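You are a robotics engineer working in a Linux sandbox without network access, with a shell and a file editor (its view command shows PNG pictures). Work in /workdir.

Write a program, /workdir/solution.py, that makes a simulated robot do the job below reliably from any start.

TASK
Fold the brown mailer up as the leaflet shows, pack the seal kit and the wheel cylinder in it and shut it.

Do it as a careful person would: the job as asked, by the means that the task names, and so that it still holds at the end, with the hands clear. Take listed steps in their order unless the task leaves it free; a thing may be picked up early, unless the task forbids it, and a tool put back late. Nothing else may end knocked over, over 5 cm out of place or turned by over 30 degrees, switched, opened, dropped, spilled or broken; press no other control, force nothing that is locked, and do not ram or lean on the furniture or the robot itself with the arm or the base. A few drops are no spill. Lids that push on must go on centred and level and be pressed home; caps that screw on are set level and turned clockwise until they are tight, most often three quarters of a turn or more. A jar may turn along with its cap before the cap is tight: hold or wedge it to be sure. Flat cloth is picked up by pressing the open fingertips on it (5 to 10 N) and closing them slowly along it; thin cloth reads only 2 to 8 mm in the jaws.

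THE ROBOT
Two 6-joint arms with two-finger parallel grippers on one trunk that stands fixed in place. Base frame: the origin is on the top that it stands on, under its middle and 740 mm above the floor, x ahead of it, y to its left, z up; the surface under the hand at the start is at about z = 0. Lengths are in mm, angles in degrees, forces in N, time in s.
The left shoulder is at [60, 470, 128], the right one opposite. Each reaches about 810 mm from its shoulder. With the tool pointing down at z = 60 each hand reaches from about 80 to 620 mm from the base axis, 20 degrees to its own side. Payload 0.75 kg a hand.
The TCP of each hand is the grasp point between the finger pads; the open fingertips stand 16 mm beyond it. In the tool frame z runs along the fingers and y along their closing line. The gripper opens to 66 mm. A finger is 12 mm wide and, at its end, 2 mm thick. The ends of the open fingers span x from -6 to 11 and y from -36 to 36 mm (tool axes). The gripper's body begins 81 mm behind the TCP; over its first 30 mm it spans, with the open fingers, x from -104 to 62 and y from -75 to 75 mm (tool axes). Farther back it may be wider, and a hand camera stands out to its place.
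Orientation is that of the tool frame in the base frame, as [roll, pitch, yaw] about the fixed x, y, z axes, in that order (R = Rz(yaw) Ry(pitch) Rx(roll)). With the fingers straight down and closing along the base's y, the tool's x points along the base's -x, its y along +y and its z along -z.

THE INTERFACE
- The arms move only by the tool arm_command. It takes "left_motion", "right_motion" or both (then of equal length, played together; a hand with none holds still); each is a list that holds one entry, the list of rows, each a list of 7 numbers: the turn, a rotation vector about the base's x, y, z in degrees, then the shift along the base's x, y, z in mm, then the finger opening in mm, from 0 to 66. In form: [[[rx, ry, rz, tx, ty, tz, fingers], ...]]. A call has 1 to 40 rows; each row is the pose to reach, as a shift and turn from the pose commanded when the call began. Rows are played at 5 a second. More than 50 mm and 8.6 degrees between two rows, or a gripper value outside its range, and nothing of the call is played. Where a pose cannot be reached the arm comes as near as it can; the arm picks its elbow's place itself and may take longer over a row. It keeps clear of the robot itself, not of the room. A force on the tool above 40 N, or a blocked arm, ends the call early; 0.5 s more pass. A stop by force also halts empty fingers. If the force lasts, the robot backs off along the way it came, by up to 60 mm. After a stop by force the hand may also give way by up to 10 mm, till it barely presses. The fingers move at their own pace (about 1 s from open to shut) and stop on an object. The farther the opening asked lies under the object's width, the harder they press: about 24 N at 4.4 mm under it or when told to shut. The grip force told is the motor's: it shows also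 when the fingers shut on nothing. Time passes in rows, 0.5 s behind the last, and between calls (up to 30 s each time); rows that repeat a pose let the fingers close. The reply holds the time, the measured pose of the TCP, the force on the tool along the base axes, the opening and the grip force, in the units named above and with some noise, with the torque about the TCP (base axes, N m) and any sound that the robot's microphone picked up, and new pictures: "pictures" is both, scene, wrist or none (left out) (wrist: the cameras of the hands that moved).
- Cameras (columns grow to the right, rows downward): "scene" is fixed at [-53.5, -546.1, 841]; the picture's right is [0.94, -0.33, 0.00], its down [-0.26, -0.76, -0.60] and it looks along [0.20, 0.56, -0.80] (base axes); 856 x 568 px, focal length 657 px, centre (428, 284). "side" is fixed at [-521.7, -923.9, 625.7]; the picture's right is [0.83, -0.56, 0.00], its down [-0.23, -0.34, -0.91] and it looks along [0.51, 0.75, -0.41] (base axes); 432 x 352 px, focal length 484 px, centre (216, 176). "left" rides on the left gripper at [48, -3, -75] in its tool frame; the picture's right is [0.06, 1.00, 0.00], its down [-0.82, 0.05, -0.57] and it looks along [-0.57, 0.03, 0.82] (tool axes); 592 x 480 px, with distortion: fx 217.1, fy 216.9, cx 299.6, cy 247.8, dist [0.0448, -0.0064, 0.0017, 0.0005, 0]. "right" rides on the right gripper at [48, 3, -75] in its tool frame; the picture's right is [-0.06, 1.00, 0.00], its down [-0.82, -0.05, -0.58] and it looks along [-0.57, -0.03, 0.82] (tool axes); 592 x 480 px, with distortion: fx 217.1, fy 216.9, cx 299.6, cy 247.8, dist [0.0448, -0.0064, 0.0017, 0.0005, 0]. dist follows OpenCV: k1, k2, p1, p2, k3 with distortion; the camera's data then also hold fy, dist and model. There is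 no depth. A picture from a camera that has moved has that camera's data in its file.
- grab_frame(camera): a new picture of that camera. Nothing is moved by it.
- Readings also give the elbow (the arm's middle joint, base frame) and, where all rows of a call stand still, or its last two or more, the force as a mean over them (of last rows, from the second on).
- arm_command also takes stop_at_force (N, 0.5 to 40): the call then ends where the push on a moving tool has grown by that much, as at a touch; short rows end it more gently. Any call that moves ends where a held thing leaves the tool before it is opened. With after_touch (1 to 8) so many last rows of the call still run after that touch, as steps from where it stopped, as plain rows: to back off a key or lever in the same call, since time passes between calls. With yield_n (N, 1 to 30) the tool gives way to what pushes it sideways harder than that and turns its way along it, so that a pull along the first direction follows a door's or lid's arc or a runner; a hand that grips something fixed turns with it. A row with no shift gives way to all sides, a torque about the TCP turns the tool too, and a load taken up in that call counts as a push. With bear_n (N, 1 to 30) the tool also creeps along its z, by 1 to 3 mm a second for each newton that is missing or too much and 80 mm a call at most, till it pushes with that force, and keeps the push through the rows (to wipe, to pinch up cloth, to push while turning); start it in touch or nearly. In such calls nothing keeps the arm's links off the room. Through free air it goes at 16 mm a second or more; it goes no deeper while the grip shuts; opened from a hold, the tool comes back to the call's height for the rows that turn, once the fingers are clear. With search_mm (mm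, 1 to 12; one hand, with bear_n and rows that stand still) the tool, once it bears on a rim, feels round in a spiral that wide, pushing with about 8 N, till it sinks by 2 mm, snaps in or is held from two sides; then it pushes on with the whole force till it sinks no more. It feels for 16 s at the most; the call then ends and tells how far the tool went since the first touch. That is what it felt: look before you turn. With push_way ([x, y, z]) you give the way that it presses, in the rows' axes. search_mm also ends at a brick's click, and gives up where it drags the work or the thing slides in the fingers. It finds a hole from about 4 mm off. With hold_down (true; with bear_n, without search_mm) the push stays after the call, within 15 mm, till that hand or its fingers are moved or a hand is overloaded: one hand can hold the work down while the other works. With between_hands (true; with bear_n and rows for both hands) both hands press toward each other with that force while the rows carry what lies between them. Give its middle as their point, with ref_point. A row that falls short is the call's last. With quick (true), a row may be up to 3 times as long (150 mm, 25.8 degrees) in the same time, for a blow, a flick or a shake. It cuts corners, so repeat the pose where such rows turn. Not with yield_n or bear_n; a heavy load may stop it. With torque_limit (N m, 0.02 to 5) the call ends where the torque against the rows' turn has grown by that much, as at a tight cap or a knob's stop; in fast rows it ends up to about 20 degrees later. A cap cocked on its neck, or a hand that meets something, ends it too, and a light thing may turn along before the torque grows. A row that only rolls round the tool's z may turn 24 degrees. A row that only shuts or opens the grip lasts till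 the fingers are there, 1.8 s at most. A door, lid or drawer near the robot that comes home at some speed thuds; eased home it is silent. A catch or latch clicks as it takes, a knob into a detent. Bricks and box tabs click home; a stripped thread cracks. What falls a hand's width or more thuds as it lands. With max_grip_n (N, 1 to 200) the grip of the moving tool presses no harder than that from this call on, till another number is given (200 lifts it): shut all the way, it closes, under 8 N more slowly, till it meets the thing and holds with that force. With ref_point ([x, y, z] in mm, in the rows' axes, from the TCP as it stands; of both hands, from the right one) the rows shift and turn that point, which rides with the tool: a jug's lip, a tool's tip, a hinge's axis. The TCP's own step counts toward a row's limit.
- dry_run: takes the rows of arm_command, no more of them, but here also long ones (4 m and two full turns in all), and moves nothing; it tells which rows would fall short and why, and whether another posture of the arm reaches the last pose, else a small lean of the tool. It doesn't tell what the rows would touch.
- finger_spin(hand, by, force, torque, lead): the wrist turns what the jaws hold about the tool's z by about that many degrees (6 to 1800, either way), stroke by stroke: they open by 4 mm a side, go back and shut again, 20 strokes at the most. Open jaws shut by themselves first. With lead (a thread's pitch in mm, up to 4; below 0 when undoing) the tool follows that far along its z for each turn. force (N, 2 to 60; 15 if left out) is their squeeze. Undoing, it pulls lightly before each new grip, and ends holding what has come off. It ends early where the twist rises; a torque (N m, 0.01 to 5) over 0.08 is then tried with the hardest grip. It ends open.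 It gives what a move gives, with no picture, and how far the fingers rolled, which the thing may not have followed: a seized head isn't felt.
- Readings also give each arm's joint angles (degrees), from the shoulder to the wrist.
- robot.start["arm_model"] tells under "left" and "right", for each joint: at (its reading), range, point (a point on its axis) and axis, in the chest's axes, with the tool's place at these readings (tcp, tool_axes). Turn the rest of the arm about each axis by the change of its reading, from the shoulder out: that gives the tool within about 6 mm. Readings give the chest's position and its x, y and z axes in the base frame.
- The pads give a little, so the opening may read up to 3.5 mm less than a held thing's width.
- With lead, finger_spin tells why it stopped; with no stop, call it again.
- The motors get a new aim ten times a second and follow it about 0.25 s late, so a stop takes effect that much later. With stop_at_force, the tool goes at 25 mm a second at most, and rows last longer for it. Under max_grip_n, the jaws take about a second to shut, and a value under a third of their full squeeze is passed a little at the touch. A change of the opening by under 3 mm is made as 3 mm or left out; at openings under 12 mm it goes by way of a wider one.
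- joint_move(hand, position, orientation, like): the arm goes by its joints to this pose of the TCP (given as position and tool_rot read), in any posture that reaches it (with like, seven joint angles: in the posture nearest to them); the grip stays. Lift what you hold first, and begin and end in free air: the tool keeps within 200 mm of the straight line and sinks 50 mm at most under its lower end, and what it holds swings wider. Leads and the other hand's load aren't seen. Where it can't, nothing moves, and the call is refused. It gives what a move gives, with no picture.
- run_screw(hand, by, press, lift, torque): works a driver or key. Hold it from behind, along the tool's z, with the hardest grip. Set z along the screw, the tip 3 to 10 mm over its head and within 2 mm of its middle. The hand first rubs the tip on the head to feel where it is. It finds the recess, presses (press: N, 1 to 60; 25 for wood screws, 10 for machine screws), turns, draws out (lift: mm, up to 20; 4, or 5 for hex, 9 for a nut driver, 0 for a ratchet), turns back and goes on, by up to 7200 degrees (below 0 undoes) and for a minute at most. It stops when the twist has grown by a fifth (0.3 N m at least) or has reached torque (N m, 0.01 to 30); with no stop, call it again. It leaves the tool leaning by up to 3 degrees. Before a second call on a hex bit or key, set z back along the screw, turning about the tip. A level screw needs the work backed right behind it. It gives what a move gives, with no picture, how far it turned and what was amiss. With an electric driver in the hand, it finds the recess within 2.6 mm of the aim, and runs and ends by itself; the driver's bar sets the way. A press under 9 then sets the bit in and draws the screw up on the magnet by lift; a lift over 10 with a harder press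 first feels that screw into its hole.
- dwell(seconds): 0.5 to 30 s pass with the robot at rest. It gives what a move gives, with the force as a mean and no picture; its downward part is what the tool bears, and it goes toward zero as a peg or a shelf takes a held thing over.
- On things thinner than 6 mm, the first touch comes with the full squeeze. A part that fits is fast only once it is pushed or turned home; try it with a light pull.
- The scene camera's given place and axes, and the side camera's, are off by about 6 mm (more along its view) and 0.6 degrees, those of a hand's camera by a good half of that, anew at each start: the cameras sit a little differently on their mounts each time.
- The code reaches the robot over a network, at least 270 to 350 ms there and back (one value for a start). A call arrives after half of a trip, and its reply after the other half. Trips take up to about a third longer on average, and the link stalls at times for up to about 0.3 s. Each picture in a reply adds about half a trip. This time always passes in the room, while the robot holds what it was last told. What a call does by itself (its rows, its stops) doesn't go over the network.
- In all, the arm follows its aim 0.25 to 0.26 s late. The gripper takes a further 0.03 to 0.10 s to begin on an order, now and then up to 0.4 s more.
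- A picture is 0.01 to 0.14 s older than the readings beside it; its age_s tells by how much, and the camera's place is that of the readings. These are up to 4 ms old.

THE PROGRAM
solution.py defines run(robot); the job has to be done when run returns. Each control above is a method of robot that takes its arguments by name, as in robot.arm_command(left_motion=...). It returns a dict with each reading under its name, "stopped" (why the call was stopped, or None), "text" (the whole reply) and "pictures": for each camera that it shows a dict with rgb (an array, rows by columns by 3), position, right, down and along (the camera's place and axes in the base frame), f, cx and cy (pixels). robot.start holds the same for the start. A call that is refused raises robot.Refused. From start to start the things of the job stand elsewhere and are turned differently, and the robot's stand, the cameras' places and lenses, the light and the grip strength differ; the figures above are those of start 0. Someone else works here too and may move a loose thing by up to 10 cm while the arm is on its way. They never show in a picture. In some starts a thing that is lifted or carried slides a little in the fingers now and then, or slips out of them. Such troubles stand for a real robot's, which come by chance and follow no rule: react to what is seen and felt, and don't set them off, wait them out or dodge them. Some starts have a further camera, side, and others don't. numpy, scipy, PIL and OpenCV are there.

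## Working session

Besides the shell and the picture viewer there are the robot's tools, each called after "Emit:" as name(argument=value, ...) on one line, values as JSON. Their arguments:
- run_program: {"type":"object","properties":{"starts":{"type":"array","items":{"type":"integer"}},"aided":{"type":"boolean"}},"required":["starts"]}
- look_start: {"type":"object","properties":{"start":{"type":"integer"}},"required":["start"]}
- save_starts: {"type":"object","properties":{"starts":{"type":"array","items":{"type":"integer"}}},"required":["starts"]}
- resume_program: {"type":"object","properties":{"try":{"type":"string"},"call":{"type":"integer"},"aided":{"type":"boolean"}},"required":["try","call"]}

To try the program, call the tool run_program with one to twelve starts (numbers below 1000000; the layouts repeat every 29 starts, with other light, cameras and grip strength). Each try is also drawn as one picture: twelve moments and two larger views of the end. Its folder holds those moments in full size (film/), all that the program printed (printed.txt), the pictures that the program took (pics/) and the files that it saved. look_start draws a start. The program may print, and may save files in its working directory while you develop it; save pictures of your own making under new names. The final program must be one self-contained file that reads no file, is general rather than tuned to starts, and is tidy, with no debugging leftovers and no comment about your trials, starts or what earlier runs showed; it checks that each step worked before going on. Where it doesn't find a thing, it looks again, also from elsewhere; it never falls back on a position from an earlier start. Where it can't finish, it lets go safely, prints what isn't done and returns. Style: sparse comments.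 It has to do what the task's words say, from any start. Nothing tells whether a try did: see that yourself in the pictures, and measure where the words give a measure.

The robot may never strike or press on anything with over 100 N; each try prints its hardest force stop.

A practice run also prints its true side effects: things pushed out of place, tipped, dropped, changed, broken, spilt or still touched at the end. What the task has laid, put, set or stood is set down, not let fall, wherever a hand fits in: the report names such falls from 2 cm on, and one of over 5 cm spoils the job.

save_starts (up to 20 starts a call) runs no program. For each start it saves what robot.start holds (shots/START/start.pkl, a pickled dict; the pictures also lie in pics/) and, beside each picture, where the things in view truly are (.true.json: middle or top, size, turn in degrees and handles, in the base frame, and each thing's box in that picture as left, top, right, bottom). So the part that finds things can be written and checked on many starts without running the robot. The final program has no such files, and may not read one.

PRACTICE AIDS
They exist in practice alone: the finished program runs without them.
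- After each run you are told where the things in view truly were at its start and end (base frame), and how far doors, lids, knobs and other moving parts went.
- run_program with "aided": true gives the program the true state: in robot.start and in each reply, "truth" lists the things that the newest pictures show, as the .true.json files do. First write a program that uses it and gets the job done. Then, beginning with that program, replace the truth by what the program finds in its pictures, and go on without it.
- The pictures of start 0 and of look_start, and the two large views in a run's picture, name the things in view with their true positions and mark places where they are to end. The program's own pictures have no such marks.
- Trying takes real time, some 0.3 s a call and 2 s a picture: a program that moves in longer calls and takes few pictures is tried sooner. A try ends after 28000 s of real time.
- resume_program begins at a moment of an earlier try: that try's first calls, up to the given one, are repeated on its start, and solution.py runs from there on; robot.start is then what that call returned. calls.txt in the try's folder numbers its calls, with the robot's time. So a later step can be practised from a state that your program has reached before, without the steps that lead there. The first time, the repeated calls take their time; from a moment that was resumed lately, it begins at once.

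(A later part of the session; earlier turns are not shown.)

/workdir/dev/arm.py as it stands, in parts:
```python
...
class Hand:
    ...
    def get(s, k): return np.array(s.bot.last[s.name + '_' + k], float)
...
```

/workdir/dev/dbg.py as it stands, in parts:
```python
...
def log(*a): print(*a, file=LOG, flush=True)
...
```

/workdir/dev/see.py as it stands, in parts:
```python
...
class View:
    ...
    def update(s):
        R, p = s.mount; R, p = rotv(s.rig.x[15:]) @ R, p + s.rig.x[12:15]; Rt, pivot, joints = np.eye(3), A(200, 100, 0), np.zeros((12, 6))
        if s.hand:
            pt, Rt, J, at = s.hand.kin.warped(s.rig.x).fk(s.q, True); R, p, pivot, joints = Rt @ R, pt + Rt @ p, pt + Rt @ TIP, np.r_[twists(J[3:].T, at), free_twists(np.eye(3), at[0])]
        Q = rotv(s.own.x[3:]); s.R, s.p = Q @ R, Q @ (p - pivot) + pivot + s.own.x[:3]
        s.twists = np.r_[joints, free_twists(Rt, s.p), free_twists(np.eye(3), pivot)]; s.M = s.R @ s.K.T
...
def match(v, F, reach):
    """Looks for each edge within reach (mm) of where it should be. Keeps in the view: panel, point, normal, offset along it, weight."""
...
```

Emit:
run_program(starts=[14,11,2,22,6,21], aided=true)

```text
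start 14: the program ran to its end; ended at 871 s after 586 calls; force stops 5, the hardest at 57 N; side effects: pb board was pushed out of place; parcel flap is still touched; picture: runs/078_start14/film.png
truly, at the start (base frame, mm): brown mailer middle [87.0, 186.0, 2.0], turned -98.0 degrees; seal kit middle [151.0, -272.0, 20.0], turned -100.0 degrees; brown mailer inside top [91.0, 186.0, 3.0], turned -98.0 degrees; wheel cylinder middle [56.0, -255.0, 25.0], turned -100.0 degrees; brown mailer right lid wing middle [236.0, 62.0, 2.0], turned to 0.0 degrees (shut 90.0, open 0.0); brown mailer lid middle [251.0, 162.0, 2.0], turned to -0.0 degrees (shut 90.0, open 0.0); brown mailer tuck flap middle [329.0, 150.0, 2.0], turned to -0.0 degrees (shut 90.0, open 0.0); brown mailer back wall middle [170.0, 174.0, 2.0], turned to -0.0 degrees (shut 90.0, open 0.0); brown mailer right back ear middle [153.0, 68.0, 2.0], turned to 0.0 degrees (shut 90.0, open 0.0); blue shorts middle [345.0, -374.0, 33.0], its own corners (two of the hem, then the upper outer ends) [[337.0, -426.0, 1.0], [454.0, -421.0, 1.0], [468.0, -313.0, 3.0], [319.0, -286.0, 3.0]], the middle of its top edge [424.0, -358.0, 1.0], 18% lying open; brown mailer left lid wing middle [266.0, 262.0, 2.0], turned to 0.0 degrees (shut 90.0, open 0.0); brown mailer left back ear middle [184.0, 281.0, 2.0], turned to 0.0 degrees (shut 90.0, open 0.0); goods board middle [106.0, -264.0, 6.0], turned -100.0 degrees; box leaflet middle [535.0, 238.0, 133.0], turned -77.0 degrees; brown mailer right outer wall middle [69.0, 67.0, 2.0], turned to -0.0 degrees (shut 90.0, open 0.0); brown mailer right inner wall middle [59.0, -3.0, 2.0], turned to -0.0 degrees (shut 90.0, open 0.0)
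truly, at the end (base frame, mm): brown mailer middle [138.0, -146.0, 8.0], turned -132.0 degrees; seal kit middle [58.0, -327.0, 20.0], turned -110.0 degrees; brown mailer inside top [142.0, -149.0, 9.0], turned -132.0 degrees; wheel cylinder middle [-32.0, -294.0, 25.0], turned -110.0 degrees; brown mailer left lid wing middle [278.0, -139.0, 108.0], turned to 0.2 degrees (shut 90.0, open 0.0); brown mailer tuck flap middle [235.0, -237.0, 177.0], turned to 14.0 degrees (shut 90.0, open 0.0); brown mailer lid middle [210.0, -213.0, 107.0], turned to -13.2 degrees (shut 90.0, open 0.0); brown mailer left back ear middle [262.0, -118.0, 30.0], turned to -31.8 degrees (shut 90.0, open 0.0); brown mailer back wall middle [184.0, -188.0, 34.0], turned to 77.8 degrees (shut 90.0, open 0.0); brown mailer left outer wall middle [220.0, -57.0, 10.0], turned to -0.0 degrees (shut 90.0, open 0.0); brown mailer left wall top middle [244.0, -30.0, 10.0], turned to -0.0 degrees (shut 90.0, open 0.0); brown mailer left inner wall middle [268.0, -5.0, 11.0], turned to -0.0 degrees (shut 90.0, open 0.0); brown mailer left front ear middle [159.0, -26.0, 46.0], turned to -36.9 degrees (shut 90.0, open 0.0); brown mailer right lid wing middle [142.0, -288.0, 105.0], turned to -1.1 degrees (shut 90.0, open 0.0); brown mailer front wall middle [100.0, -112.0, 46.0], turned to 82.2 degrees (shut 90.0, open 0.0); brown mailer right back ear middle [108.0, -240.0, 38.0], turned to 78.7 degrees (shut 90.0, open 0.0)
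truly, parts that move: brown mailer right lid wing turns from 90 (shut) to 0 (open) degrees: 0 at the start, -14 to 0.4 on the way, -1.1 at the end; brown mailer lid turns from 90 (shut) to 0 (open) degrees: -0 at the start, -33.7 to 11.6 on the way, -13.2 at the end; brown mailer tuck flap turns from 90 (shut) to 0 (open) degrees: -0 at the start, -0 to 39.5 on the way, 14 at the end; brown mailer back wall turns from 90 (shut) to 0 (open) degrees: -0 at the start, -0.1 to 163.1 on the way, 77.8 at the end; brown mailer right back ear turns from 90 (shut) to 0 (open) degrees: 0 at the start, -77.9 to 143.3 on the way, 78.7 at the end; brown mailer left lid wing turns from 90 (shut) to 0 (open) degrees: 0 at the start, 0 to 0.4 on the way, 0.2 at the end; brown mailer left back ear turns from 90 (shut) to 0 (open) degrees: 0 at the start, -77.9 to 0.3 on the way, -31.8 at the end; brown mailer right outer wall turns from 90 (shut) to 0 (open) degrees: -0 at the start, -0.3 to 90.4 on the way, 51.2 at the end
FAILED flip_left

start 11: the program ran to its end; ended at 463 s after 298 calls; force stops 2, the hardest at 48 N; side effects: parcel is still touched; picture: runs/078_start11/film.png
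truly, at the start (base frame, mm): brown mailer middle [93.0, 199.0, 2.0], turned -61.0 degrees; seal kit middle [152.0, -196.0, 20.0], turned -101.0 degrees; brown mailer inside top [96.0, 201.0, 3.0], turned -61.0 degrees; wheel cylinder middle [58.0, -178.0, 25.0], turned -101.0 degrees; blue shorts middle [295.0, -374.0, 33.0], its own corners (two of the hem, then the upper outer ends) [[287.0, -426.0, 1.0], [404.0, -421.0, 1.0], [418.0, -313.0, 3.0], [269.0, -286.0, 3.0]], the middle of its top edge [374.0, -358.0, 1.0], 18% lying open; box leaflet middle [493.0, 187.0, 133.0], turned -108.0 degrees; brown mailer tuck flap middle [307.0, 318.0, 2.0], turned to -0.0 degrees (shut 90.0, open 0.0); brown mailer lid middle [238.0, 280.0, 2.0], turned to -0.0 degrees (shut 90.0, open 0.0); brown mailer left lid wing middle [189.0, 368.0, 2.0], turned to 0.0 degrees (shut 90.0, open 0.0); brown mailer right lid wing middle [287.0, 192.0, 2.0], turned to 0.0 degrees (shut 90.0, open 0.0); brown mailer back wall middle [166.0, 240.0, 2.0], turned to -0.0 degrees (shut 90.0, open 0.0); brown mailer left back ear middle [113.0, 334.0, 2.0], turned to 0.0 degrees (shut 90.0, open 0.0); brown mailer right back ear middle [217.0, 145.0, 2.0], turned to 0.0 degrees (shut 90.0, open 0.0); goods board middle [108.0, -187.0, 6.0], turned -101.0 degrees
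truly, at the end (base frame, mm): brown mailer middle [250.0, 153.0, 2.0], turned -69.0 degrees; seal kit middle [152.0, -196.0, 20.0], turned -101.0 degrees; brown mailer inside top [254.0, 155.0, 3.0], turned -69.0 degrees; wheel cylinder middle [58.0, -178.0, 25.0], turned -101.0 degrees; brown mailer front wall middle [194.0, 132.0, 32.0], turned to 74.3 degrees (shut 90.0, open 0.0); brown mailer left front ear middle [149.0, 228.0, 29.0], turned to -19.1 degrees (shut 90.0, open 0.0); brown mailer left outer wall middle [206.0, 266.0, 2.0], turned to 0.5 degrees (shut 90.0, open 0.0); brown mailer back wall middle [304.0, 174.0, 34.0], turned to 79.2 degrees (shut 90.0, open 0.0); brown mailer right front ear middle [226.0, 30.0, 29.0], turned to -18.9 degrees (shut 90.0, open 0.0); brown mailer right lid wing middle [356.0, 86.0, 114.0], turned to -0.6 degrees (shut 90.0, open 0.0); brown mailer left wall top middle [193.0, 300.0, 2.0], turned to -0.1 degrees (shut 90.0, open 0.0); brown mailer left back ear middle [275.0, 276.0, 30.0], turned to -28.6 degrees (shut 90.0, open 0.0); brown mailer right outer wall middle [294.0, 41.0, 2.0], turned to 0.1 degrees (shut 90.0, open 0.0); brown mailer right inner wall middle [319.0, -24.0, 10.0], turned to 14.7 degrees (shut 90.0, open 0.0); brown mailer lid middle [319.0, 180.0, 114.0], turned to -1.0 degrees (shut 90.0, open 0.0); brown mailer right wall top middle [307.0, 7.0, 2.0], turned to 0.7 degrees (shut 90.0, open 0.0)
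truly, parts that move: brown mailer tuck flap turns from 90 (shut) to 0 (open) degrees: -0 at the start, -0 to 20.9 on the way, 15.1 at the end; brown mailer lid turns from 90 (shut) to 0 (open) degrees: -0 at the start, -6.3 to 12.3 on the way, -1 at the end; brown mailer left lid wing turns from 90 (shut) to 0 (open) degrees: 0 at the start, 0 to 0.2 on the way, 0.2 at the end; brown mailer right lid wing turns from 90 (shut) to 0 (open) degrees: 0 at the start, -5 to 0.6 on the way, -0.6 at the end; brown mailer back wall turns from 90 (shut) to 0 (open) degrees: -0 at the start, -0.1 to 163 on the way, 79.2 at the end; brown mailer left back ear turns from 90 (shut) to 0 (open) degrees: 0 at the start, -77.5 to 0.1 on the way, -28.6 at the end; brown mailer right back ear turns from 90 (shut) to 0 (open) degrees: 0 at the start, -77.5 to 1.4 on the way, -28.6 at the end; brown mailer right inner wall turns from 90 (shut) to 0 (open) degrees: -0 at the start, -0 to 35.7 on the way, 14.7 at the end
FAILED wing_backR

start 2: the program ran to its end; ended at 149 s after 118 calls; force stops 3, the hardest at 42 N; side effects: none; picture: runs/078_start2/film.png
truly, at the start (base frame, mm): brown mailer middle [77.0, 198.0, 2.0], turned -110.0 degrees; seal kit middle [109.0, -222.0, 20.0], turned -90.0 degrees; wheel cylinder middle [13.0, -222.0, 25.0], turned -90.0 degrees; brown mailer right lid wing middle [199.0, 47.0, 2.0], turned to 0.0 degrees (shut 90.0, open 0.0); brown mailer tuck flap middle [307.0, 115.0, 2.0], turned to -0.0 degrees (shut 90.0, open 0.0); brown mailer lid middle [233.0, 142.0, 2.0], turned to -0.0 degrees (shut 90.0, open 0.0); box leaflet middle [489.0, 133.0, 133.0], turned -90.0 degrees; brown mailer right back ear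 middle [118.0, 69.0, 2.0], turned to 0.0 degrees (shut 90.0, open 0.0); brown mailer back wall middle [156.0, 170.0, 2.0], turned to -0.0 degrees (shut 90.0, open 0.0); brown mailer left lid wing middle [267.0, 237.0, 2.0], turned to 0.0 degrees (shut 90.0, open 0.0); brown mailer right outer wall middle [36.0, 85.0, 2.0], turned to -0.0 degrees (shut 90.0, open 0.0); brown mailer left back ear middle [191.0, 271.0, 2.0], turned to 0.0 degrees (shut 90.0, open 0.0); goods board middle [64.0, -222.0, 6.0], turned -90.0 degrees; brown mailer left inner wall middle [142.0, 379.0, 2.0], turned to -0.0 degrees (shut 90.0, open 0.0); brown mailer left wall top middle [130.0, 346.0, 2.0], turned to -0.0 degrees (shut 90.0, open 0.0); brown mailer left outer wall middle [118.0, 312.0, 2.0], turned to -0.0 degrees (shut 90.0, open 0.0)
truly, at the end (base frame, mm): brown mailer middle [148.0, 167.0, 2.0], turned -38.0 degrees; seal kit middle [109.0, -222.0, 20.0], turned -90.0 degrees; brown mailer inside top [151.0, 170.0, 3.0], turned -38.0 degrees; wheel cylinder middle [13.0, -222.0, 25.0], turned -90.0 degrees; brown mailer right inner wall middle [299.0, 48.0, 2.0], turned to 0.1 degrees (shut 90.0, open 0.0); brown mailer tuck flap middle [300.0, 360.0, 2.0], turned to 0.1 degrees (shut 90.0, open 0.0); brown mailer right wall top middle [271.0, 70.0, 2.0], turned to -0.1 degrees (shut 90.0, open 0.0); brown mailer lid middle [251.0, 298.0, 2.0], turned to -0.1 degrees (shut 90.0, open 0.0); brown mailer left lid wing middle [172.0, 360.0, 2.0], turned to 0.3 degrees (shut 90.0, open 0.0); brown mailer right outer wall middle [243.0, 92.0, 2.0], turned to 0.0 degrees (shut 90.0, open 0.0); brown mailer right front ear middle [181.0, 36.0, 2.0], turned to 0.0 degrees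 (shut 90.0, open 0.0); brown mailer right lid wing middle [330.0, 235.0, 2.0], turned to 0.3 degrees (shut 90.0, open 0.0); brown mailer right back ear middle [284.0, 165.0, 2.0], turned to 0.1 degrees (shut 90.0, open 0.0); brown mailer back wall middle [200.0, 233.0, 2.0], turned to 0.1 degrees (shut 90.0, open 0.0); brown mailer left back ear middle [115.0, 298.0, 2.0], turned to 0.4 degrees (shut 90.0, open 0.0); box leaflet middle [489.0, 133.0, 133.0], turned -90.0 degrees
truly, parts that move: brown mailer right lid wing turns from 90 (shut) to 0 (open) degrees: 0 at the start, 0 to 0.3 on the way, 0.3 at the end; brown mailer tuck flap turns from 90 (shut) to 0 (open) degrees: -0 at the start, -0 to 0.3 on the way, 0.1 at the end; brown mailer lid turns from 90 (shut) to 0 (open) degrees: -0 at the start, -0.1 to -0 on the way, -0.1 at the end; brown mailer right back ear turns from 90 (shut) to 0 (open) degrees: 0 at the start, -0.1 to 0.3 on the way, 0.1 at the end; brown mailer back wall turns from 90 (shut) to 0 (open) degrees: -0 at the start, -0 to 0.1 on the way, 0.1 at the end; brown mailer left lid wing turns from 90 (shut) to 0 (open) degrees: 0 at the start, 0 to 0.3 on the way, 0.3 at the end; brown mailer right outer wall turns from 90 (shut) to 0 (open) degrees: -0 at the start, -0.1 to -0 on the way, 0 at the end; brown mailer left back ear turns from 90 (shut) to 0 (open) degrees: 0 at the start, 0 to 0.4 on the way, 0.4 at the end
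FAILED turn1

start 22: the program ran to its end; ended at 326 s after 213 calls; force stops 0; side effects: parcel right side is still touched; picture: runs/078_start22/film.png
truly, at the start (base frame, mm): brown mailer middle [73.0, 192.0, 2.0], turned -69.0 degrees; seal kit middle [176.0, -163.0, 20.0], turned 109.0 degrees; brown mailer inside top [77.0, 193.0, 3.0], turned -69.0 degrees; wheel cylinder middle [266.0, -131.0, 25.0], turned 109.0 degrees; goods board middle [218.0, -148.0, 6.0], turned 109.0 degrees; brown mailer right inner wall middle [142.0, 13.0, 2.0], turned to -0.0 degrees (shut 90.0, open 0.0); brown mailer right wall top middle [130.0, 46.0, 2.0], turned to -0.0 degrees (shut 90.0, open 0.0); brown mailer right back ear middle [189.0, 121.0, 2.0], turned to 0.0 degrees (shut 90.0, open 0.0); brown mailer tuck flap middle [302.0, 280.0, 2.0], turned to -0.0 degrees (shut 90.0, open 0.0); brown mailer right lid wing middle [265.0, 158.0, 2.0], turned to 0.0 degrees (shut 90.0, open 0.0); brown mailer right outer wall middle [117.0, 79.0, 2.0], turned to -0.0 degrees (shut 90.0, open 0.0); brown mailer left lid wing middle [192.0, 346.0, 2.0], turned to 0.0 degrees (shut 90.0, open 0.0); brown mailer lid middle [229.0, 252.0, 2.0], turned to -0.0 degrees (shut 90.0, open 0.0); box leaflet middle [585.0, 83.0, 133.0], turned -88.0 degrees; brown mailer right front ear middle [35.0, 62.0, 2.0], turned to -0.0 degrees (shut 90.0, open 0.0); brown mailer back wall middle [152.0, 222.0, 2.0], turned to -0.0 degrees (shut 90.0, open 0.0)
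truly, at the end (base frame, mm): brown mailer middle [150.0, 151.0, 2.0], turned -36.0 degrees; seal kit middle [176.0, -163.0, 20.0], turned 109.0 degrees; brown mailer inside top [153.0, 154.0, 3.0], turned -36.0 degrees; wheel cylinder middle [266.0, -131.0, 25.0], turned 109.0 degrees; brown mailer right wall top middle [277.0, 58.0, 1.0], turned to 0.7 degrees (shut 90.0, open 0.0); brown mailer right outer wall middle [248.0, 79.0, 1.0], turned to -0.1 degrees (shut 90.0, open 0.0); brown mailer right inner wall middle [305.0, 38.0, 9.0], turned to 12.3 degrees (shut 90.0, open 0.0); brown mailer right lid wing middle [286.0, 165.0, 78.0], turned to -1.3 degrees (shut 90.0, open 0.0); brown mailer lid middle [204.0, 224.0, 79.0], turned to 83.6 degrees (shut 90.0, open 0.0); brown mailer right back ear middle [284.0, 151.0, 16.0], turned to 0.3 degrees (shut 90.0, open 0.0); brown mailer back wall middle [198.0, 216.0, 17.0], turned to 28.0 degrees (shut 90.0, open 0.0); brown mailer right front ear middle [189.0, 21.0, 8.0], turned to 1.0 degrees (shut 90.0, open 0.0); brown mailer tuck flap middle [187.0, 201.0, 152.0], turned to -1.9 degrees (shut 90.0, open 0.0); brown mailer left lid wing middle [122.0, 283.0, 78.0], turned to -1.3 degrees (shut 90.0, open 0.0); brown mailer front wall middle [102.0, 83.0, 7.0], turned to 10.3 degrees (shut 90.0, open 0.0); brown mailer left back ear middle [110.0, 278.0, 16.0], turned to 0.1 degrees (shut 90.0, open 0.0)
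truly, parts that move: brown mailer right inner wall turns from 90 (shut) to 0 (open) degrees: -0 at the start, -0 to 35.2 on the way, 12.3 at the end; brown mailer right wall top turns from 90 (shut) to 0 (open) degrees: -0 at the start, -1 to 2.7 on the way, 0.7 at the end; brown mailer right back ear turns from 90 (shut) to 0 (open) degrees: 0 at the start, -0.1 to 0.4 on the way, 0.3 at the end; brown mailer tuck flap turns from 90 (shut) to 0 (open) degrees: -0 at the start, -20 to 39.9 on the way, -1.9 at the end; brown mailer right lid wing turns from 90 (shut) to 0 (open) degrees: 0 at the start, -5.8 to 0.1 on the way, -1.3 at the end; brown mailer right outer wall turns from 90 (shut) to 0 (open) degrees: -0 at the start, -0.1 to 0.5 on the way, -0.1 at the end; brown mailer left lid wing turns from 90 (shut) to 0 (open) degrees: 0 at the start, -5.8 to 0.1 on the way, -1.3 at the end; brown mailer lid turns from 90 (shut) to 0 (open) degrees: -0 at the start, -0.3 to 137.9 on the way, 83.6 at the end
FAILED back_over

start 6: the program ran to its end; ended at 338 s after 212 calls; force stops 0; side effects: parcel right side is still touched; picture: runs/078_start6/film.png
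truly, at the start (base frame, mm): brown mailer middle [47.0, 202.0, 2.0], turned -77.0 degrees; seal kit middle [134.0, -272.0, 20.0], turned -115.0 degrees; brown mailer inside top [51.0, 203.0, 3.0], turned -77.0 degrees; wheel cylinder middle [47.0, -232.0, 25.0], turned -115.0 degrees; box leaflet middle [555.0, 134.0, 133.0], turned -79.0 degrees; brown mailer tuck flap middle [286.0, 257.0, 2.0], turned to -0.0 degrees (shut 90.0, open 0.0); brown mailer right lid wing middle [231.0, 141.0, 2.0], turned to 0.0 degrees (shut 90.0, open 0.0); brown mailer right back ear middle [151.0, 116.0, 2.0], turned to 0.0 degrees (shut 90.0, open 0.0); brown mailer left lid wing middle [186.0, 337.0, 2.0], turned to 0.0 degrees (shut 90.0, open 0.0); brown mailer lid middle [209.0, 239.0, 2.0], turned to -0.0 degrees (shut 90.0, open 0.0); brown mailer right inner wall middle [89.0, 15.0, 2.0], turned to -0.0 degrees (shut 90.0, open 0.0); brown mailer right wall top middle [82.0, 49.0, 2.0], turned to -0.0 degrees (shut 90.0, open 0.0); brown mailer right outer wall middle [74.0, 84.0, 2.0], turned to -0.0 degrees (shut 90.0, open 0.0); blue shorts middle [345.0, -374.0, 33.0], its own corners (two of the hem, then the upper outer ends) [[337.0, -426.0, 1.0], [454.0, -421.0, 1.0], [468.0, -313.0, 3.0], [319.0, -286.0, 3.0]], the middle of its top edge [424.0, -358.0, 1.0], 18% lying open; brown mailer left back ear middle [103.0, 325.0, 2.0], turned to 0.0 degrees (shut 90.0, open 0.0); brown mailer back wall middle [129.0, 221.0, 2.0], turned to -0.0 degrees (shut 90.0, open 0.0)
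truly, at the end (base frame, mm): brown mailer middle [144.0, 152.0, 2.0], turned -38.0 degrees; seal kit middle [134.0, -272.0, 20.0], turned -115.0 degrees; brown mailer inside top [146.0, 155.0, 3.0], turned -38.0 degrees; wheel cylinder middle [47.0, -232.0, 25.0], turned -115.0 degrees; brown mailer right wall top middle [267.0, 54.0, 1.0], turned to 0.7 degrees (shut 90.0, open 0.0); brown mailer right outer wall middle [238.0, 76.0, 1.0], turned to -0.1 degrees (shut 90.0, open 0.0); brown mailer right inner wall middle [293.0, 33.0, 9.0], turned to 12.3 degrees (shut 90.0, open 0.0); brown mailer right lid wing middle [279.0, 160.0, 78.0], turned to -1.3 degrees (shut 90.0, open 0.0); brown mailer lid middle [200.0, 223.0, 79.0], turned to 83.6 degrees (shut 90.0, open 0.0); brown mailer right back ear middle [277.0, 147.0, 16.0], turned to 0.2 degrees (shut 90.0, open 0.0); brown mailer back wall middle [193.0, 215.0, 17.0], turned to 28.0 degrees (shut 90.0, open 0.0); brown mailer right front ear middle [177.0, 20.0, 8.0], turned to 1.0 degrees (shut 90.0, open 0.0); brown mailer tuck flap middle [182.0, 201.0, 152.0], turned to -1.8 degrees (shut 90.0, open 0.0); brown mailer front wall middle [92.0, 86.0, 7.0], turned to 10.6 degrees (shut 90.0, open 0.0); brown mailer left lid wing middle [121.0, 286.0, 78.0], turned to -1.3 degrees (shut 90.0, open 0.0); brown mailer left back ear middle [108.0, 280.0, 16.0], turned to 0.3 degrees (shut 90.0, open 0.0)
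truly, parts that move: brown mailer tuck flap turns from 90 (shut) to 0 (open) degrees: -0 at the start, -19.6 to 39.5 on the way, -1.8 at the end; brown mailer right lid wing turns from 90 (shut) to 0 (open) degrees: 0 at the start, -5.8 to 0.3 on the way, -1.3 at the end; brown mailer right back ear turns from 90 (shut) to 0 (open) degrees: 0 at the start, -0.1 to 0.2 on the way, 0.2 at the end; brown mailer left lid wing turns from 90 (shut) to 0 (open) degrees: 0 at the start, -5.8 to 0.4 on the way, -1.3 at the end; brown mailer lid turns from 90 (shut) to 0 (open) degrees: -0 at the start, -0.1 to 138 on the way, 83.6 at the end; brown mailer right inner wall turns from 90 (shut) to 0 (open) degrees: -0 at the start, -0 to 35.2 on the way, 12.3 at the end; brown mailer right wall top turns from 90 (shut) to 0 (open) degrees: -0 at the start, -0.7 to 2.8 on the way, 0.7 at the end; brown mailer right outer wall turns from 90 (shut) to 0 (open) degrees: -0 at the start, -0.1 to 0.3 on the way, -0.1 at the end
FAILED back_over

start 21: the program ran to its end; ended at 481 s after 321 calls; force stops 2, the hardest at 40 N; side effects: parcel is still touched; parcel front is still touched; picture: runs/078_start21/film.png
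truly, at the start (base frame, mm): brown mailer middle [164.0, 188.0, 2.0], turned -90.0 degrees; seal kit middle [139.0, -255.0, 20.0], turned 178.0 degrees; brown mailer inside top [168.0, 188.0, 3.0], turned -90.0 degrees; wheel cylinder middle [143.0, -159.0, 25.0], turned 178.0 degrees; brown mailer right lid wing middle [331.0, 87.0, 2.0], turned to 0.0 degrees (shut 90.0, open 0.0); brown mailer right back ear middle [247.0, 81.0, 2.0], turned to 0.0 degrees (shut 90.0, open 0.0); brown mailer right inner wall middle [165.0, -4.0, 2.0], turned to -0.0 degrees (shut 90.0, open 0.0); brown mailer right wall top middle [164.0, 31.0, 2.0], turned to -0.0 degrees (shut 90.0, open 0.0); brown mailer right outer wall middle [164.0, 67.0, 2.0], turned to -0.0 degrees (shut 90.0, open 0.0); brown mailer back wall middle [248.0, 188.0, 2.0], turned to -0.0 degrees (shut 90.0, open 0.0); brown mailer lid middle [331.0, 188.0, 2.0], turned to -0.0 degrees (shut 90.0, open 0.0); box leaflet middle [546.0, 171.0, 133.0], turned -104.0 degrees; brown mailer tuck flap middle [409.0, 188.0, 2.0], turned to -0.0 degrees (shut 90.0, open 0.0); brown mailer left back ear middle [247.0, 296.0, 2.0], turned to 0.0 degrees (shut 90.0, open 0.0); brown mailer left lid wing middle [330.0, 289.0, 2.0], turned to 0.0 degrees (shut 90.0, open 0.0); goods board middle [141.0, -210.0, 6.0], turned 178.0 degrees
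truly, at the end (base frame, mm): brown mailer middle [237.0, 174.0, 2.0], turned -68.0 degrees; seal kit middle [139.0, -255.0, 20.0], turned 178.0 degrees; brown mailer inside top [241.0, 176.0, 3.0], turned -68.0 degrees; wheel cylinder middle [143.0, -159.0, 25.0], turned 178.0 degrees; brown mailer front wall middle [186.0, 153.0, 33.0], turned to 83.5 degrees (shut 90.0, open 0.0); brown mailer left front ear middle [134.0, 243.0, 31.0], turned to -37.5 degrees (shut 90.0, open 0.0); brown mailer right front ear middle [208.0, 55.0, 30.0], turned to -50.7 degrees (shut 90.0, open 0.0); brown mailer right lid wing middle [353.0, 113.0, 111.0], turned to -1.5 degrees (shut 90.0, open 0.0); brown mailer left outer wall middle [191.0, 286.0, 2.0], turned to 1.0 degrees (shut 90.0, open 0.0); brown mailer back wall middle [293.0, 197.0, 33.0], turned to 74.4 degrees (shut 90.0, open 0.0); brown mailer right inner wall middle [310.0, -2.0, 10.0], turned to 12.1 degrees (shut 90.0, open 0.0); brown mailer right wall top middle [297.0, 29.0, 3.0], turned to 0.5 degrees (shut 90.0, open 0.0); brown mailer right outer wall middle [283.0, 62.0, 2.0], turned to 0.9 degrees (shut 90.0, open 0.0); brown mailer left wall top middle [177.0, 319.0, 3.0], turned to 0.1 degrees (shut 90.0, open 0.0); brown mailer right back ear middle [341.0, 102.0, 29.0], turned to -23.1 degrees (shut 90.0, open 0.0); brown mailer left back ear middle [260.0, 298.0, 29.0], turned to -23.1 degrees (shut 90.0, open 0.0)
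truly, parts that move: brown mailer right lid wing turns from 90 (shut) to 0 (open) degrees: 0 at the start, -4 to 0.4 on the way, -1.5 at the end; brown mailer right back ear turns from 90 (shut) to 0 (open) degrees: 0 at the start, -77.6 to 0.1 on the way, -23.1 at the end; brown mailer right inner wall turns from 90 (shut) to 0 (open) degrees: -0 at the start, -0 to 34.8 on the way, 12.1 at the end; brown mailer right wall top turns from 90 (shut) to 0 (open) degrees: -0 at the start, -0.3 to 3.8 on the way, 0.5 at the end; brown mailer right outer wall turns from 90 (shut) to 0 (open) degrees: -0 at the start, -0.2 to 6 on the way, 0.9 at the end; brown mailer back wall turns from 90 (shut) to 0 (open) degrees: -0 at the start, -0.1 to 163.2 on the way, 74.4 at the end; brown mailer lid turns from 90 (shut) to 0 (open) degrees: -0 at the start, -5.3 to 12.2 on the way, -4.4 at the end; brown mailer tuck flap turns from 90 (shut) to 0 (open) degrees: -0 at the start, -0 to 39.6 on the way, 14.6 at the end
FAILED wing_backR
```

```bash
cd /workdir; cat > l.sh <<'E'
#!/bin/bash
# l.sh [start or run pattern] [first step] [last step]
d=$(ls -td /workdir/runs/*${1}/ | head -1); awk -v a="== $2" -v z="== $3" 'BEGIN{p=(a=="== ")} $0==a{p=1} /^==/{if(q)exit; if($0==z)q=1} p' ${d}log.txt
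E
cat > a.sh <<'E'
#!/bin/bash
# a.sh RUN FIRST LAST [regex]: short form of a log: events, and the angles that changed
./l.sh "$1" "$2" "$3" | grep -E " t [0-9]|==|>>|FAIL|BLOCK|NOT MET|UNREA|REFUS|WRONG|${4:-zzzz}" | python3 -c "
import sys,re
A={};P=None
for l in sys.stdin:
    l=l.rstrip();k=re.match(r'(\d+) (\S+) t [\d.]+ (\(.*?\)|None) ?(.*)',l)
    if l.startswith('=='): print('\n'+l[3:],end=': ');continue
    if not k: print('{'+re.sub(r' +',' ',l).replace('the force on the tool passed its limit at ','').replace('stopped in row ','row').replace('[ ','[').strip()[:130]+'}',end=' ');continue
    n=dict(x.split('=') for x in k[4].split());p=re.findall(r'-?\d+(?=\.0)|\d+(?=\)$)',k[3]);p=','.join(p[:2]+p[3:4]+[x for x in p[4:] if x!='0'])
    o=(('('+p+') ' if p!=P else '')+' '.join(a+'='+v for a,v in n.items() if abs(int(v)-A.get(a,0))>1)).strip();P=p
    if o: print(k[1]+('' if k[2]=='look' else k[2]),o,end='; ')
    A.update({a:int(v) for a,v in n.items() if abs(int(v)-A.get(a,0))>1})
print()"
E
./a.sh t14 "" "" "got"; ./a.sh t2 "" "" "stage|hold|cal|free"
```

```text
start: 
turn1: 24 (87,186,-8); 32 (89,176,21); 38 (89,174,21); 50 (125,186,47); 54 (144,170,50); 58 (146,168,53); 64 (147,167,53); 
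flips: 84 (145,163,54) innerR=13; 102 (152,168,54) front=7; 121 (146,155,54) tuck=15; 
back_up: 128 (146,158,55); 138 back=23 tuck=17; 
back_over: 142down (146,157,55) back=66 lid=3; {got 147.8697392685029 F [-3.8 12.1 21.1] [-11.9 -62.1 42. ]} {got 154.37270113156234 F [-2.3 13.3 24.9] [-16.9 -63.1 35.5]} {got 164.3341713680645 F [-3.3 15.1 29.9] [-21.8 -63.7 24.9]} 160 (145,150,57) back=94 tuck=14 bearL=-38 bearR=-38; 
turn2: 174 (270,173,17) back=90; 178 (272,166,17); 182 (270,164,17,3) front=3; 188 (268,165,18) front=6 back=88; 
front_up: 196 (268,167,18); 213 (269,166,18) front=17 back=80; 232 (274,170,16) front=40 back=85; 
front_over: {got 146.88975799887345 F [-9.7 4.1 21. ] [-1.6 -68.8 35.3]} {got 153.63522595163917 F [-12.4 9.2 26.4] [1.4 -70.1 30.1]} {got 164.27647285619824 F [-12.9 9.1 28.7] [5.3 -70.6 21.2]} 256 (275,170,15) front=93 fearL=-37 fearR=-37; 
hold_left: 270 (261,169,20); 274 (237,174,22) front=84; 278 (236,176,22) fearR=-44; 282 (235,177,22) fearR=-59; {283 >> row7 (right hand): 40 N} {BLOCKED} 286blocked (235,178,22) fearR=-70; 293 (232,187,16) fearR=-38; 301 (232,190,16); 313 (233,181,16); 317 (232,171,17); 321 (229,167,16); 325 (228,167,15); 329 (230,166,15); 336 (231,165,15); 
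wing_backR: 342 (232,164,15) back=79 lid=-15 wingR=-2; 
ear_b1R: 358 (233,164,15) back=88 bearR=48; 
ear_b2R: {370 >> row2 (right hand): 40 N (hand on the other arm)} {BLOCKED} 374blocked (246,158,17) front=80 back=78 bearL=-32 bearR=79; 379 (246,157,17); 
ear_fR: 401 (246,155,17) fearR=78; 
front_uprightR: 411 front=92 fearL=-66; 
back_uprightR: {UNREACHABLE right [407.8 131.8 177.2] [51.8 57. 15.6 27.9 72.6 -9.1] 1.7780888257663179} {UNREACHABLE right [405.2 140.2 175.9] [52.6 55.6 19. 27.6 70.5 -9.3] 5.793648556390551} {UNREACHABLE right [402.7 148.5 174.7] [53.3 56.2 18.5 27.4 69.1 -8.8] 5.129012731992879} {UNREACHABLE right [394.2 145.9 177. ] [53.8 60.5 8.7 26.2 74.8 -5.7] 5.5089830924423495} {UNREACHABLE right [393.1 145.6 174.7] [53.8 56.8 16.6 26.9 71.1 -7.7] 3.165951743411483} 418 (246,154,17) back=93 lid=-10; 
side_upR: 426 (247,146,19) front=88 back=90 fearL=-37; 436 (248,146,19) front=84 back=84 outerR=34 innerR=15; 
side_overR: 443 (248,145,19) front=81 back=82 fearR=86 bearR=86 outerR=75 topR=9 innerR=28; 452pinch (248,144,19) fearR=90 bearR=90 outerR=90 topR=70 innerR=110; 462 (248,145,19) topR=72 innerR=107; 
cross: 470 (247,146,19); 478 (247,147,19) topR=68 innerR=112; 482 (265,67,0,3); 486 (257,-21,-18,5); 490 (220,-101,-34,10) topR=74 innerR=106; 494 (159,-168,-53,11) topR=77 innerR=103; {495 >> right hand out of reach, approached as far as the arm can: row 1 (row 1: the arm can't take that pose from this posture; sh} 501 (138,-146,-42,7) back=78 lid=-13 bearR=79; 
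flip_left: 506 (138,-146,-42,6); {507 >> left hand out of reach, approached as far as the arm can: row 5 (row 5: the arm would meet the robot's body; short by 9.0 m} {508 >> left hand out of reach, approached as far as the arm can: row 1 (row 1: the arm would meet the robot's body; short by 16.0 } {509 >> left hand out of reach, approached as far as the arm can: row 1 (row 1: the arm would meet the robot's body; short by 31.0 } {510 >> left hand out of reach, approached as far as the arm can: row 1 (row 1: the arm would meet the robot's body; short by 5.0 m} {520 >> row3 (left hand): 47 N} {BLOCKED} {534 >> left hand out of reach, approached as far as the arm can: row 4 (row 4: the arm would meet the robot's body; short by 4.0 m} {535 >> left hand out of reach, approached as far as the arm can: row 1 (row 1: the arm would meet the robot's body; short by 17.0 } {536 >> left hand out of reach, approached as far as the arm can: row 1 (row 1: the arm would meet the robot's body; short by 17.0 } {537 >> left hand out of reach, approached as far as the arm can: row 1 (row 1: the arm would meet the robot's body; short by 5.0 m} {547 >> row3 (left hand): 54 N} {BLOCKED} {561 >> left hand out of reach, approached as far as the arm can: row 5 (row 5: the arm would meet the robot's body; short by 9.0 m} {562 >> left hand out of reach, approached as far as the arm can: row 1 (row 1: the arm would meet the robot's body; short by 16.0 } {563 >> left hand out of reach, approached as far as the arm can: row 1 (row 1: the arm would meet the robot's body; short by 30.0 } {564 >> left hand out of reach, approached as far as the arm can: row 1 (row 1: the arm would meet the robot's body; short by 4.0 m} {565 >> left hand out of reach, approached as far as the arm can: row 2 (row 2: the arm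 would meet the robot's body; short by 3.0 m} {574 >> row3 (left hand): 57 N} {BLOCKED} {FAILED flip_left} 

start: {free place [70.9 194.2 -19.6] ([77.0, 198.0, 2.0], -20.0)} {cal [76.8 197.9 -19.9] 1501 1561 [-1.5 -0.1 0.1 5.1 1.4 -2.2 6.5 4.5 -0.1 -0.4 0. 0. 3.6 2. -8.7 -0.4 -0.2 0. ] [0.7 0.5 0. -2. 0.} 
turn1: {stage 0.5 [92. 166. 0.] 16.56510475929025 [180. 90. 3.] [160. -110. 3.] 181.29581804742568} 24 (77,198,-20); {hold l [-0.5 -1.2 -0.1] F [0.8 -1.1 9. ]} {hold r [-1. 0.8 -2.4] F [-0.1 -5.5 10.9]} 32 (82,185,13); {33 >> row3 (left hand): 42 N} {BLOCKED} 36blocked (87,176,15); 43 (84,177,15); {stage 0.7 [119.5 166. 0. ] 41.599999999999994 [190. 50. 3.] [30. -110. 3.] 195.95917942265424} {hold l [0.2 -1.1 -0.1] F [-2.1 0.4 16.9]} {hold r [-1.6 1. -2.7] F [0.9 -0.6 10.6]} 55 (102,184,34); 59 (105,176,37); 63 (113,174,37); 69 (114,173,37); {stage 1 [148. 166. 0.] 53.0 [230. 40. 3.] [-30. -190. 3.] 340.15807333040993} {hold l [-0.9 -1. -0.3] F [2.1 -1.7 15.8]} {hold r [1.2 1.7 -2.4] F [2. -1.1 11.6]} 81 (128,180,48); {82 >> row4 (left hand): 40 N} {BLOCKED} 85blocked (138,173,49); 92 (137,173,49); {stage 1 [148. 166. 0.] 53.0 [250. 40. 3.] [-30. -190. 3.] 362.0353981382131} {hold l [-2.4 -0.9 -0.4] F [1.9 -0.5 11.7]} {hold r [1.3 1.5 -2.3] F [-0.7 -2.7 11.5]} 104 (141,170,52); {105 >> row2 (left hand): 40 N} {BLOCKED} 108blocked (149,167,52); 115 (148,167,52); {FAILED turn1} 
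```

```bash
cd /workdir; ./a.sh t22 back_up "" "got|lack" | cut -c1-900; ./a.sh t11 back_up "" "got|hold|moved"; ./a.sh t21 back_over "" "got|hold|moved"
```

```text
back_up: 140 (151,151,54) front=12 tuck=15 innerR=12; 150 (150,151,54) back=22 tuck=17; 
back_over: 154down back=36 lid=131; {lack [1. -0.7 1.3] lag [-0.3 1.4 -2.7] F [3. 6. 4.] other [-1. -0. 17.]} {got 167.38579502468806 F [3. -2.5 12.7] [-18.8 -64.6 21. ]} 170 front=10 back=26 lid=86 tuck=-2; {NOT MET {'back': 26}} 174down back=23 lid=126; {lack [0.7 -0.6 1.2] lag [-0.5 0.6 -2.8] F [4. 12. 3.] other [-0. -0. 16.]} {got 168.59649844815354 F [2.2 0.1 18.1] [-20.1 -65.1 19.4]} 190 back=28 lid=84; {NOT MET {'back': 28}} 194down back=24 lid=131; {lack [0.5 0.4 0.8] lag [-0.5 0.7 -2.4] F [3. 12. 3.] other [-1. 0. 18.]} {got 168.8419952759327 F [2.6 0. 16.4] [-20.2 -65.8 19.1]} 210 back=28 lid=84; {NOT MET {'back': 28}} {FAILED back_over} 

back_up: {hold r [8.2 3.4 -2.4] F [0.2 -2.6 19.8]} 131 (153,157,48) front=13 tuck=14 innerR=13; 141 (152,157,48) back=22 tuck=16; 
back_over: 145down back=64 lid=6; {got 148.026337689063 F [-0.7 10.7 20.9] [-11.9 -62.4 41.8]} {got 154.29560719619562 F [-3.1 15. 24.8] [-15.7 -63. 35.6]} {got 164.29228230355287 F [-3.5 15.9 29.6] [-20.7 -63.5 24.9]} 163 (150,150,51) back=94 tuck=14 bearL=-38 bearR=-38; 
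turn2: {hold l [-2.4 -0.7 0.1] F [-0.7 -1. 11.7]} {174 moved l tip [72.5 -2. 3. ] err [-7.3 -3. 0. ] F [-1. 14. 13.] w 0.0} {174 moved r tip [1.5 -188.4 6.9] err [10.7 0.1 -2.5] F [9. -1. 13.] w 0.0} 177 (268,165,13) back=89 bearR=-29 innerR=15; {178 moved l tip [-59.7 48.2 2.6] err [4. 4.2 -0.4] F [-1. 27. 22.] w 0.0} {178 moved r tip [-7. -139.7 7. ] err [8.9 6.6 -2.4] F [10. 6. 12.] w 0.0} 181 (270,159,13) bearR=-25; 187 (268,156,14) front=7; 
front_up: {hold r [5.1 7.1 -2.4] F [-1.2 -4. 20.6]} 195 (269,159,14); 215 (276,162,11) front=39 back=95 fearR=-2 bearR=-28; 
front_over: {got 146.4649054273105 F [-11.5 8. 22.3] [-0.1 -68.1 35.7]} {got 154.05707703282678 F [-12.6 5.7 27.1] [3.3 -77.8 29.8]} 238 (279,161,10) front=87 fearL=-20 fearR=-20; 
hold_left: {hold l [0.7 -1.6 -2.7] F [-2.9 4.3 9.9]} 248 back=93 bearR=-26; {249 moved l tip [-92. -0.4 8.8] err [14.7 -10.9 -3.4] F [14. -7. 10.] w 66.1} {249 moved r tip [-39.4 -111.3 6.9] err [7.9 7.3 -2.4] F [10. 7. 13.] w 0.0} 252 (256,162,18) back=91 bearR=-28; {253 moved l tip [-81.9 12.7 8.6] err [10.1 -16.8 -3.6] F [10. -13. 12.] w 66.1} {253 moved r tip [-57.1 -101.2 4.4] err [23.7 -5.9 -4.9] F [13. -6. 14.] w 0.0} 256 (245,165,21) front=77 fearR=-23; {257 moved l tip [-74.8 16.6 8.2] err [4.1 -18.6 -4. ] F [1. -15. 12.] w 65.8} {257 moved r tip [-59.8 -100. 4.8] err [34.2 -15.4 -4.6] F [15. -13. 13.] w 0.0} 260 (240,169,20) front=73 back=89 fearR=-21; {261 moved l tip [-72.4 11. 8.4] err [2.9 -16.6 -3.8] F [-3. 4. 14.] w 65.8} {261 moved r tip [-56.4 -104.9 4.7] err [34.7 -10.9 -4.7] F [20. -5. 12.] w 0.0} {265 moved l tip [-72.7 11.1 8.5] err [2.8 -17.8 -3.7] F [-2. -15. 10.] w 65.8} {265 moved r tip [-56.6 -104.7 4.8] err [35.7 -12.6 -4.6] F [1. -21. 21.] w 0.0} 268 (239,169,20) fearR=-19; 
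wing_backR: {277 >> row9 (left hand): 48 N} 283 (250,154,21) back=75 bearL=-24 bearR=-24 wingR=-2; {NOT MET {'lid': 0}} 289 back=78 bearL=-28; {NOT MET {'lid': -1}} 295 (250,153,21); {NOT MET {'lid': -1}} {FAILED wing_backR} 

back_over: 166down (153,158,53) front=11 back=64 lid=5 tuck=17 innerR=12; {got 148.4614671746083 F [-1.4 11.1 20.5] [-12.6 -61.9 41.4]} {got 154.79875497514692 F [-1.6 13.6 27.1] [-17. -62.7 35.1]} {got 165.0959047135103 F [-2.4 16.4 31.1] [-22. -63.2 24. ]} 184 (152,151,55) back=94 tuck=15 bearL=-38 bearR=-38; 
turn2: {hold l [-2. -0.1 -0.7] F [0.2 -0.4 12. ]} {195 moved l tip [69.5 -5.9 2.7] err [-9.6 -2.8 -0.3] F [-0. 17. 14.] w 0.0} {195 moved r tip [-17. -182. 7.5] err [10.6 1.2 -1.9] F [9. -3. 12.] w 0.0} 198 (268,173,17) back=89; {199 moved l tip [-58. 38.2 2.2] err [1.4 2. -0.8] F [0. 24. 15.] w 0.0} {199 moved r tip [-39.3 -147.9 7.5] err [8.7 7.5 -1.9] F [5. 4. 11.] w 0.0} 202 (272,162,17); {203 moved l tip [-60.1 51.9 2.6] err [1.1 -9.1 -0.4] F [3. -12. 13.] w 0.0} {203 moved r tip [-54.7 -129.5 5. ] err [15. 2.2 -4.3] F [11. 0. 10.] w 0.0} 206 (270,163,17,3) front=3; 212 (269,165,17) front=6 back=87; 
front_up: {hold r [4.8 7. -2. ] F [-5.8 -8.5 19.6]} 220 (270,167,17); 239 (282,174,13) front=36 topR=2; 
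front_over: {got 147.32069856802107 F [-9.6 7.7 24.2] [3.3 -66.5 35. ]} {got 153.89518466694176 F [-10.6 9.2 27.9] [7. -67.7 29.9]} {got 165.11696133960368 F [-13. 13.2 31.6] [11.2 -68. 20.5]} 263 (289,171,10) front=93 fearL=-38 fearR=-38; 
hold_left: {hold l [1. -1.5 -3. ] F [-1.3 3.3 10.2]} {274 moved l tip [-105.1 -7.4 8.4] err [13.6 -8.1 -3.8] F [13. -6. 10.] w 65.9} {274 moved r tip [-55.4 -116.9 7.7] err [6.8 8.6 -1.7] F [8. 6. 12.] w 0.0} 277 (264,169,19) front=90; {278 moved l tip [-104.8 14.1 8.2] err [9.3 -12.7 -4. ] F [10. -11. 11.] w 65.9} {278 moved r tip [-75.9 -103.7 5. ] err [32.7 -8.3 -4.4] F [15. -9. 15.] w 0.0} 281 (238,173,23) front=82 back=85; {282 moved l tip [-82.1 12.3 8.4] err [0.4 -15.5 -3.9] F [-3. -18. 14.] w 65.3} {282 moved r tip [-77.1 -102.9 5. ] err [26.4 -5.6 -4.3] F [16. -6. 13.] w 0.0} 285 (235,176,23) fearR=-68; {286 moved l tip [-80.1 9.2 8.5] err [-1.5 -15.1 -3.7] F [-7. -6. 16.] w 64.8} {286 moved r tip [-84.5 -99.8 5. ] err [30. -7.9 -4.4] F [4. -18. 18.] w 0.0} 289 (235,177,22) fearR=-74; {290 moved l tip [-80.6 7.3 8.5] err [0.2 -13.2 -3.7] F [-4. 1. 16.] w 64.8} {290 moved r tip [-95.4 -92.2 5. ] err [23.7 -3.8 -4.4] F [-0. -18. 17.] w 0.0} 293 fearR=-89; 300 (236,176,22) front=84 fearR=-51; 
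wing_backR: 306 (237,175,22) back=75 lid=-2 bearL=-23 bearR=-23 wingR=-2; {NOT MET {'lid': -2}} 312 (237,174,22); {NOT MET {'lid': -2}} {NOT MET {'lid': -2}} {FAILED wing_backR} 
```

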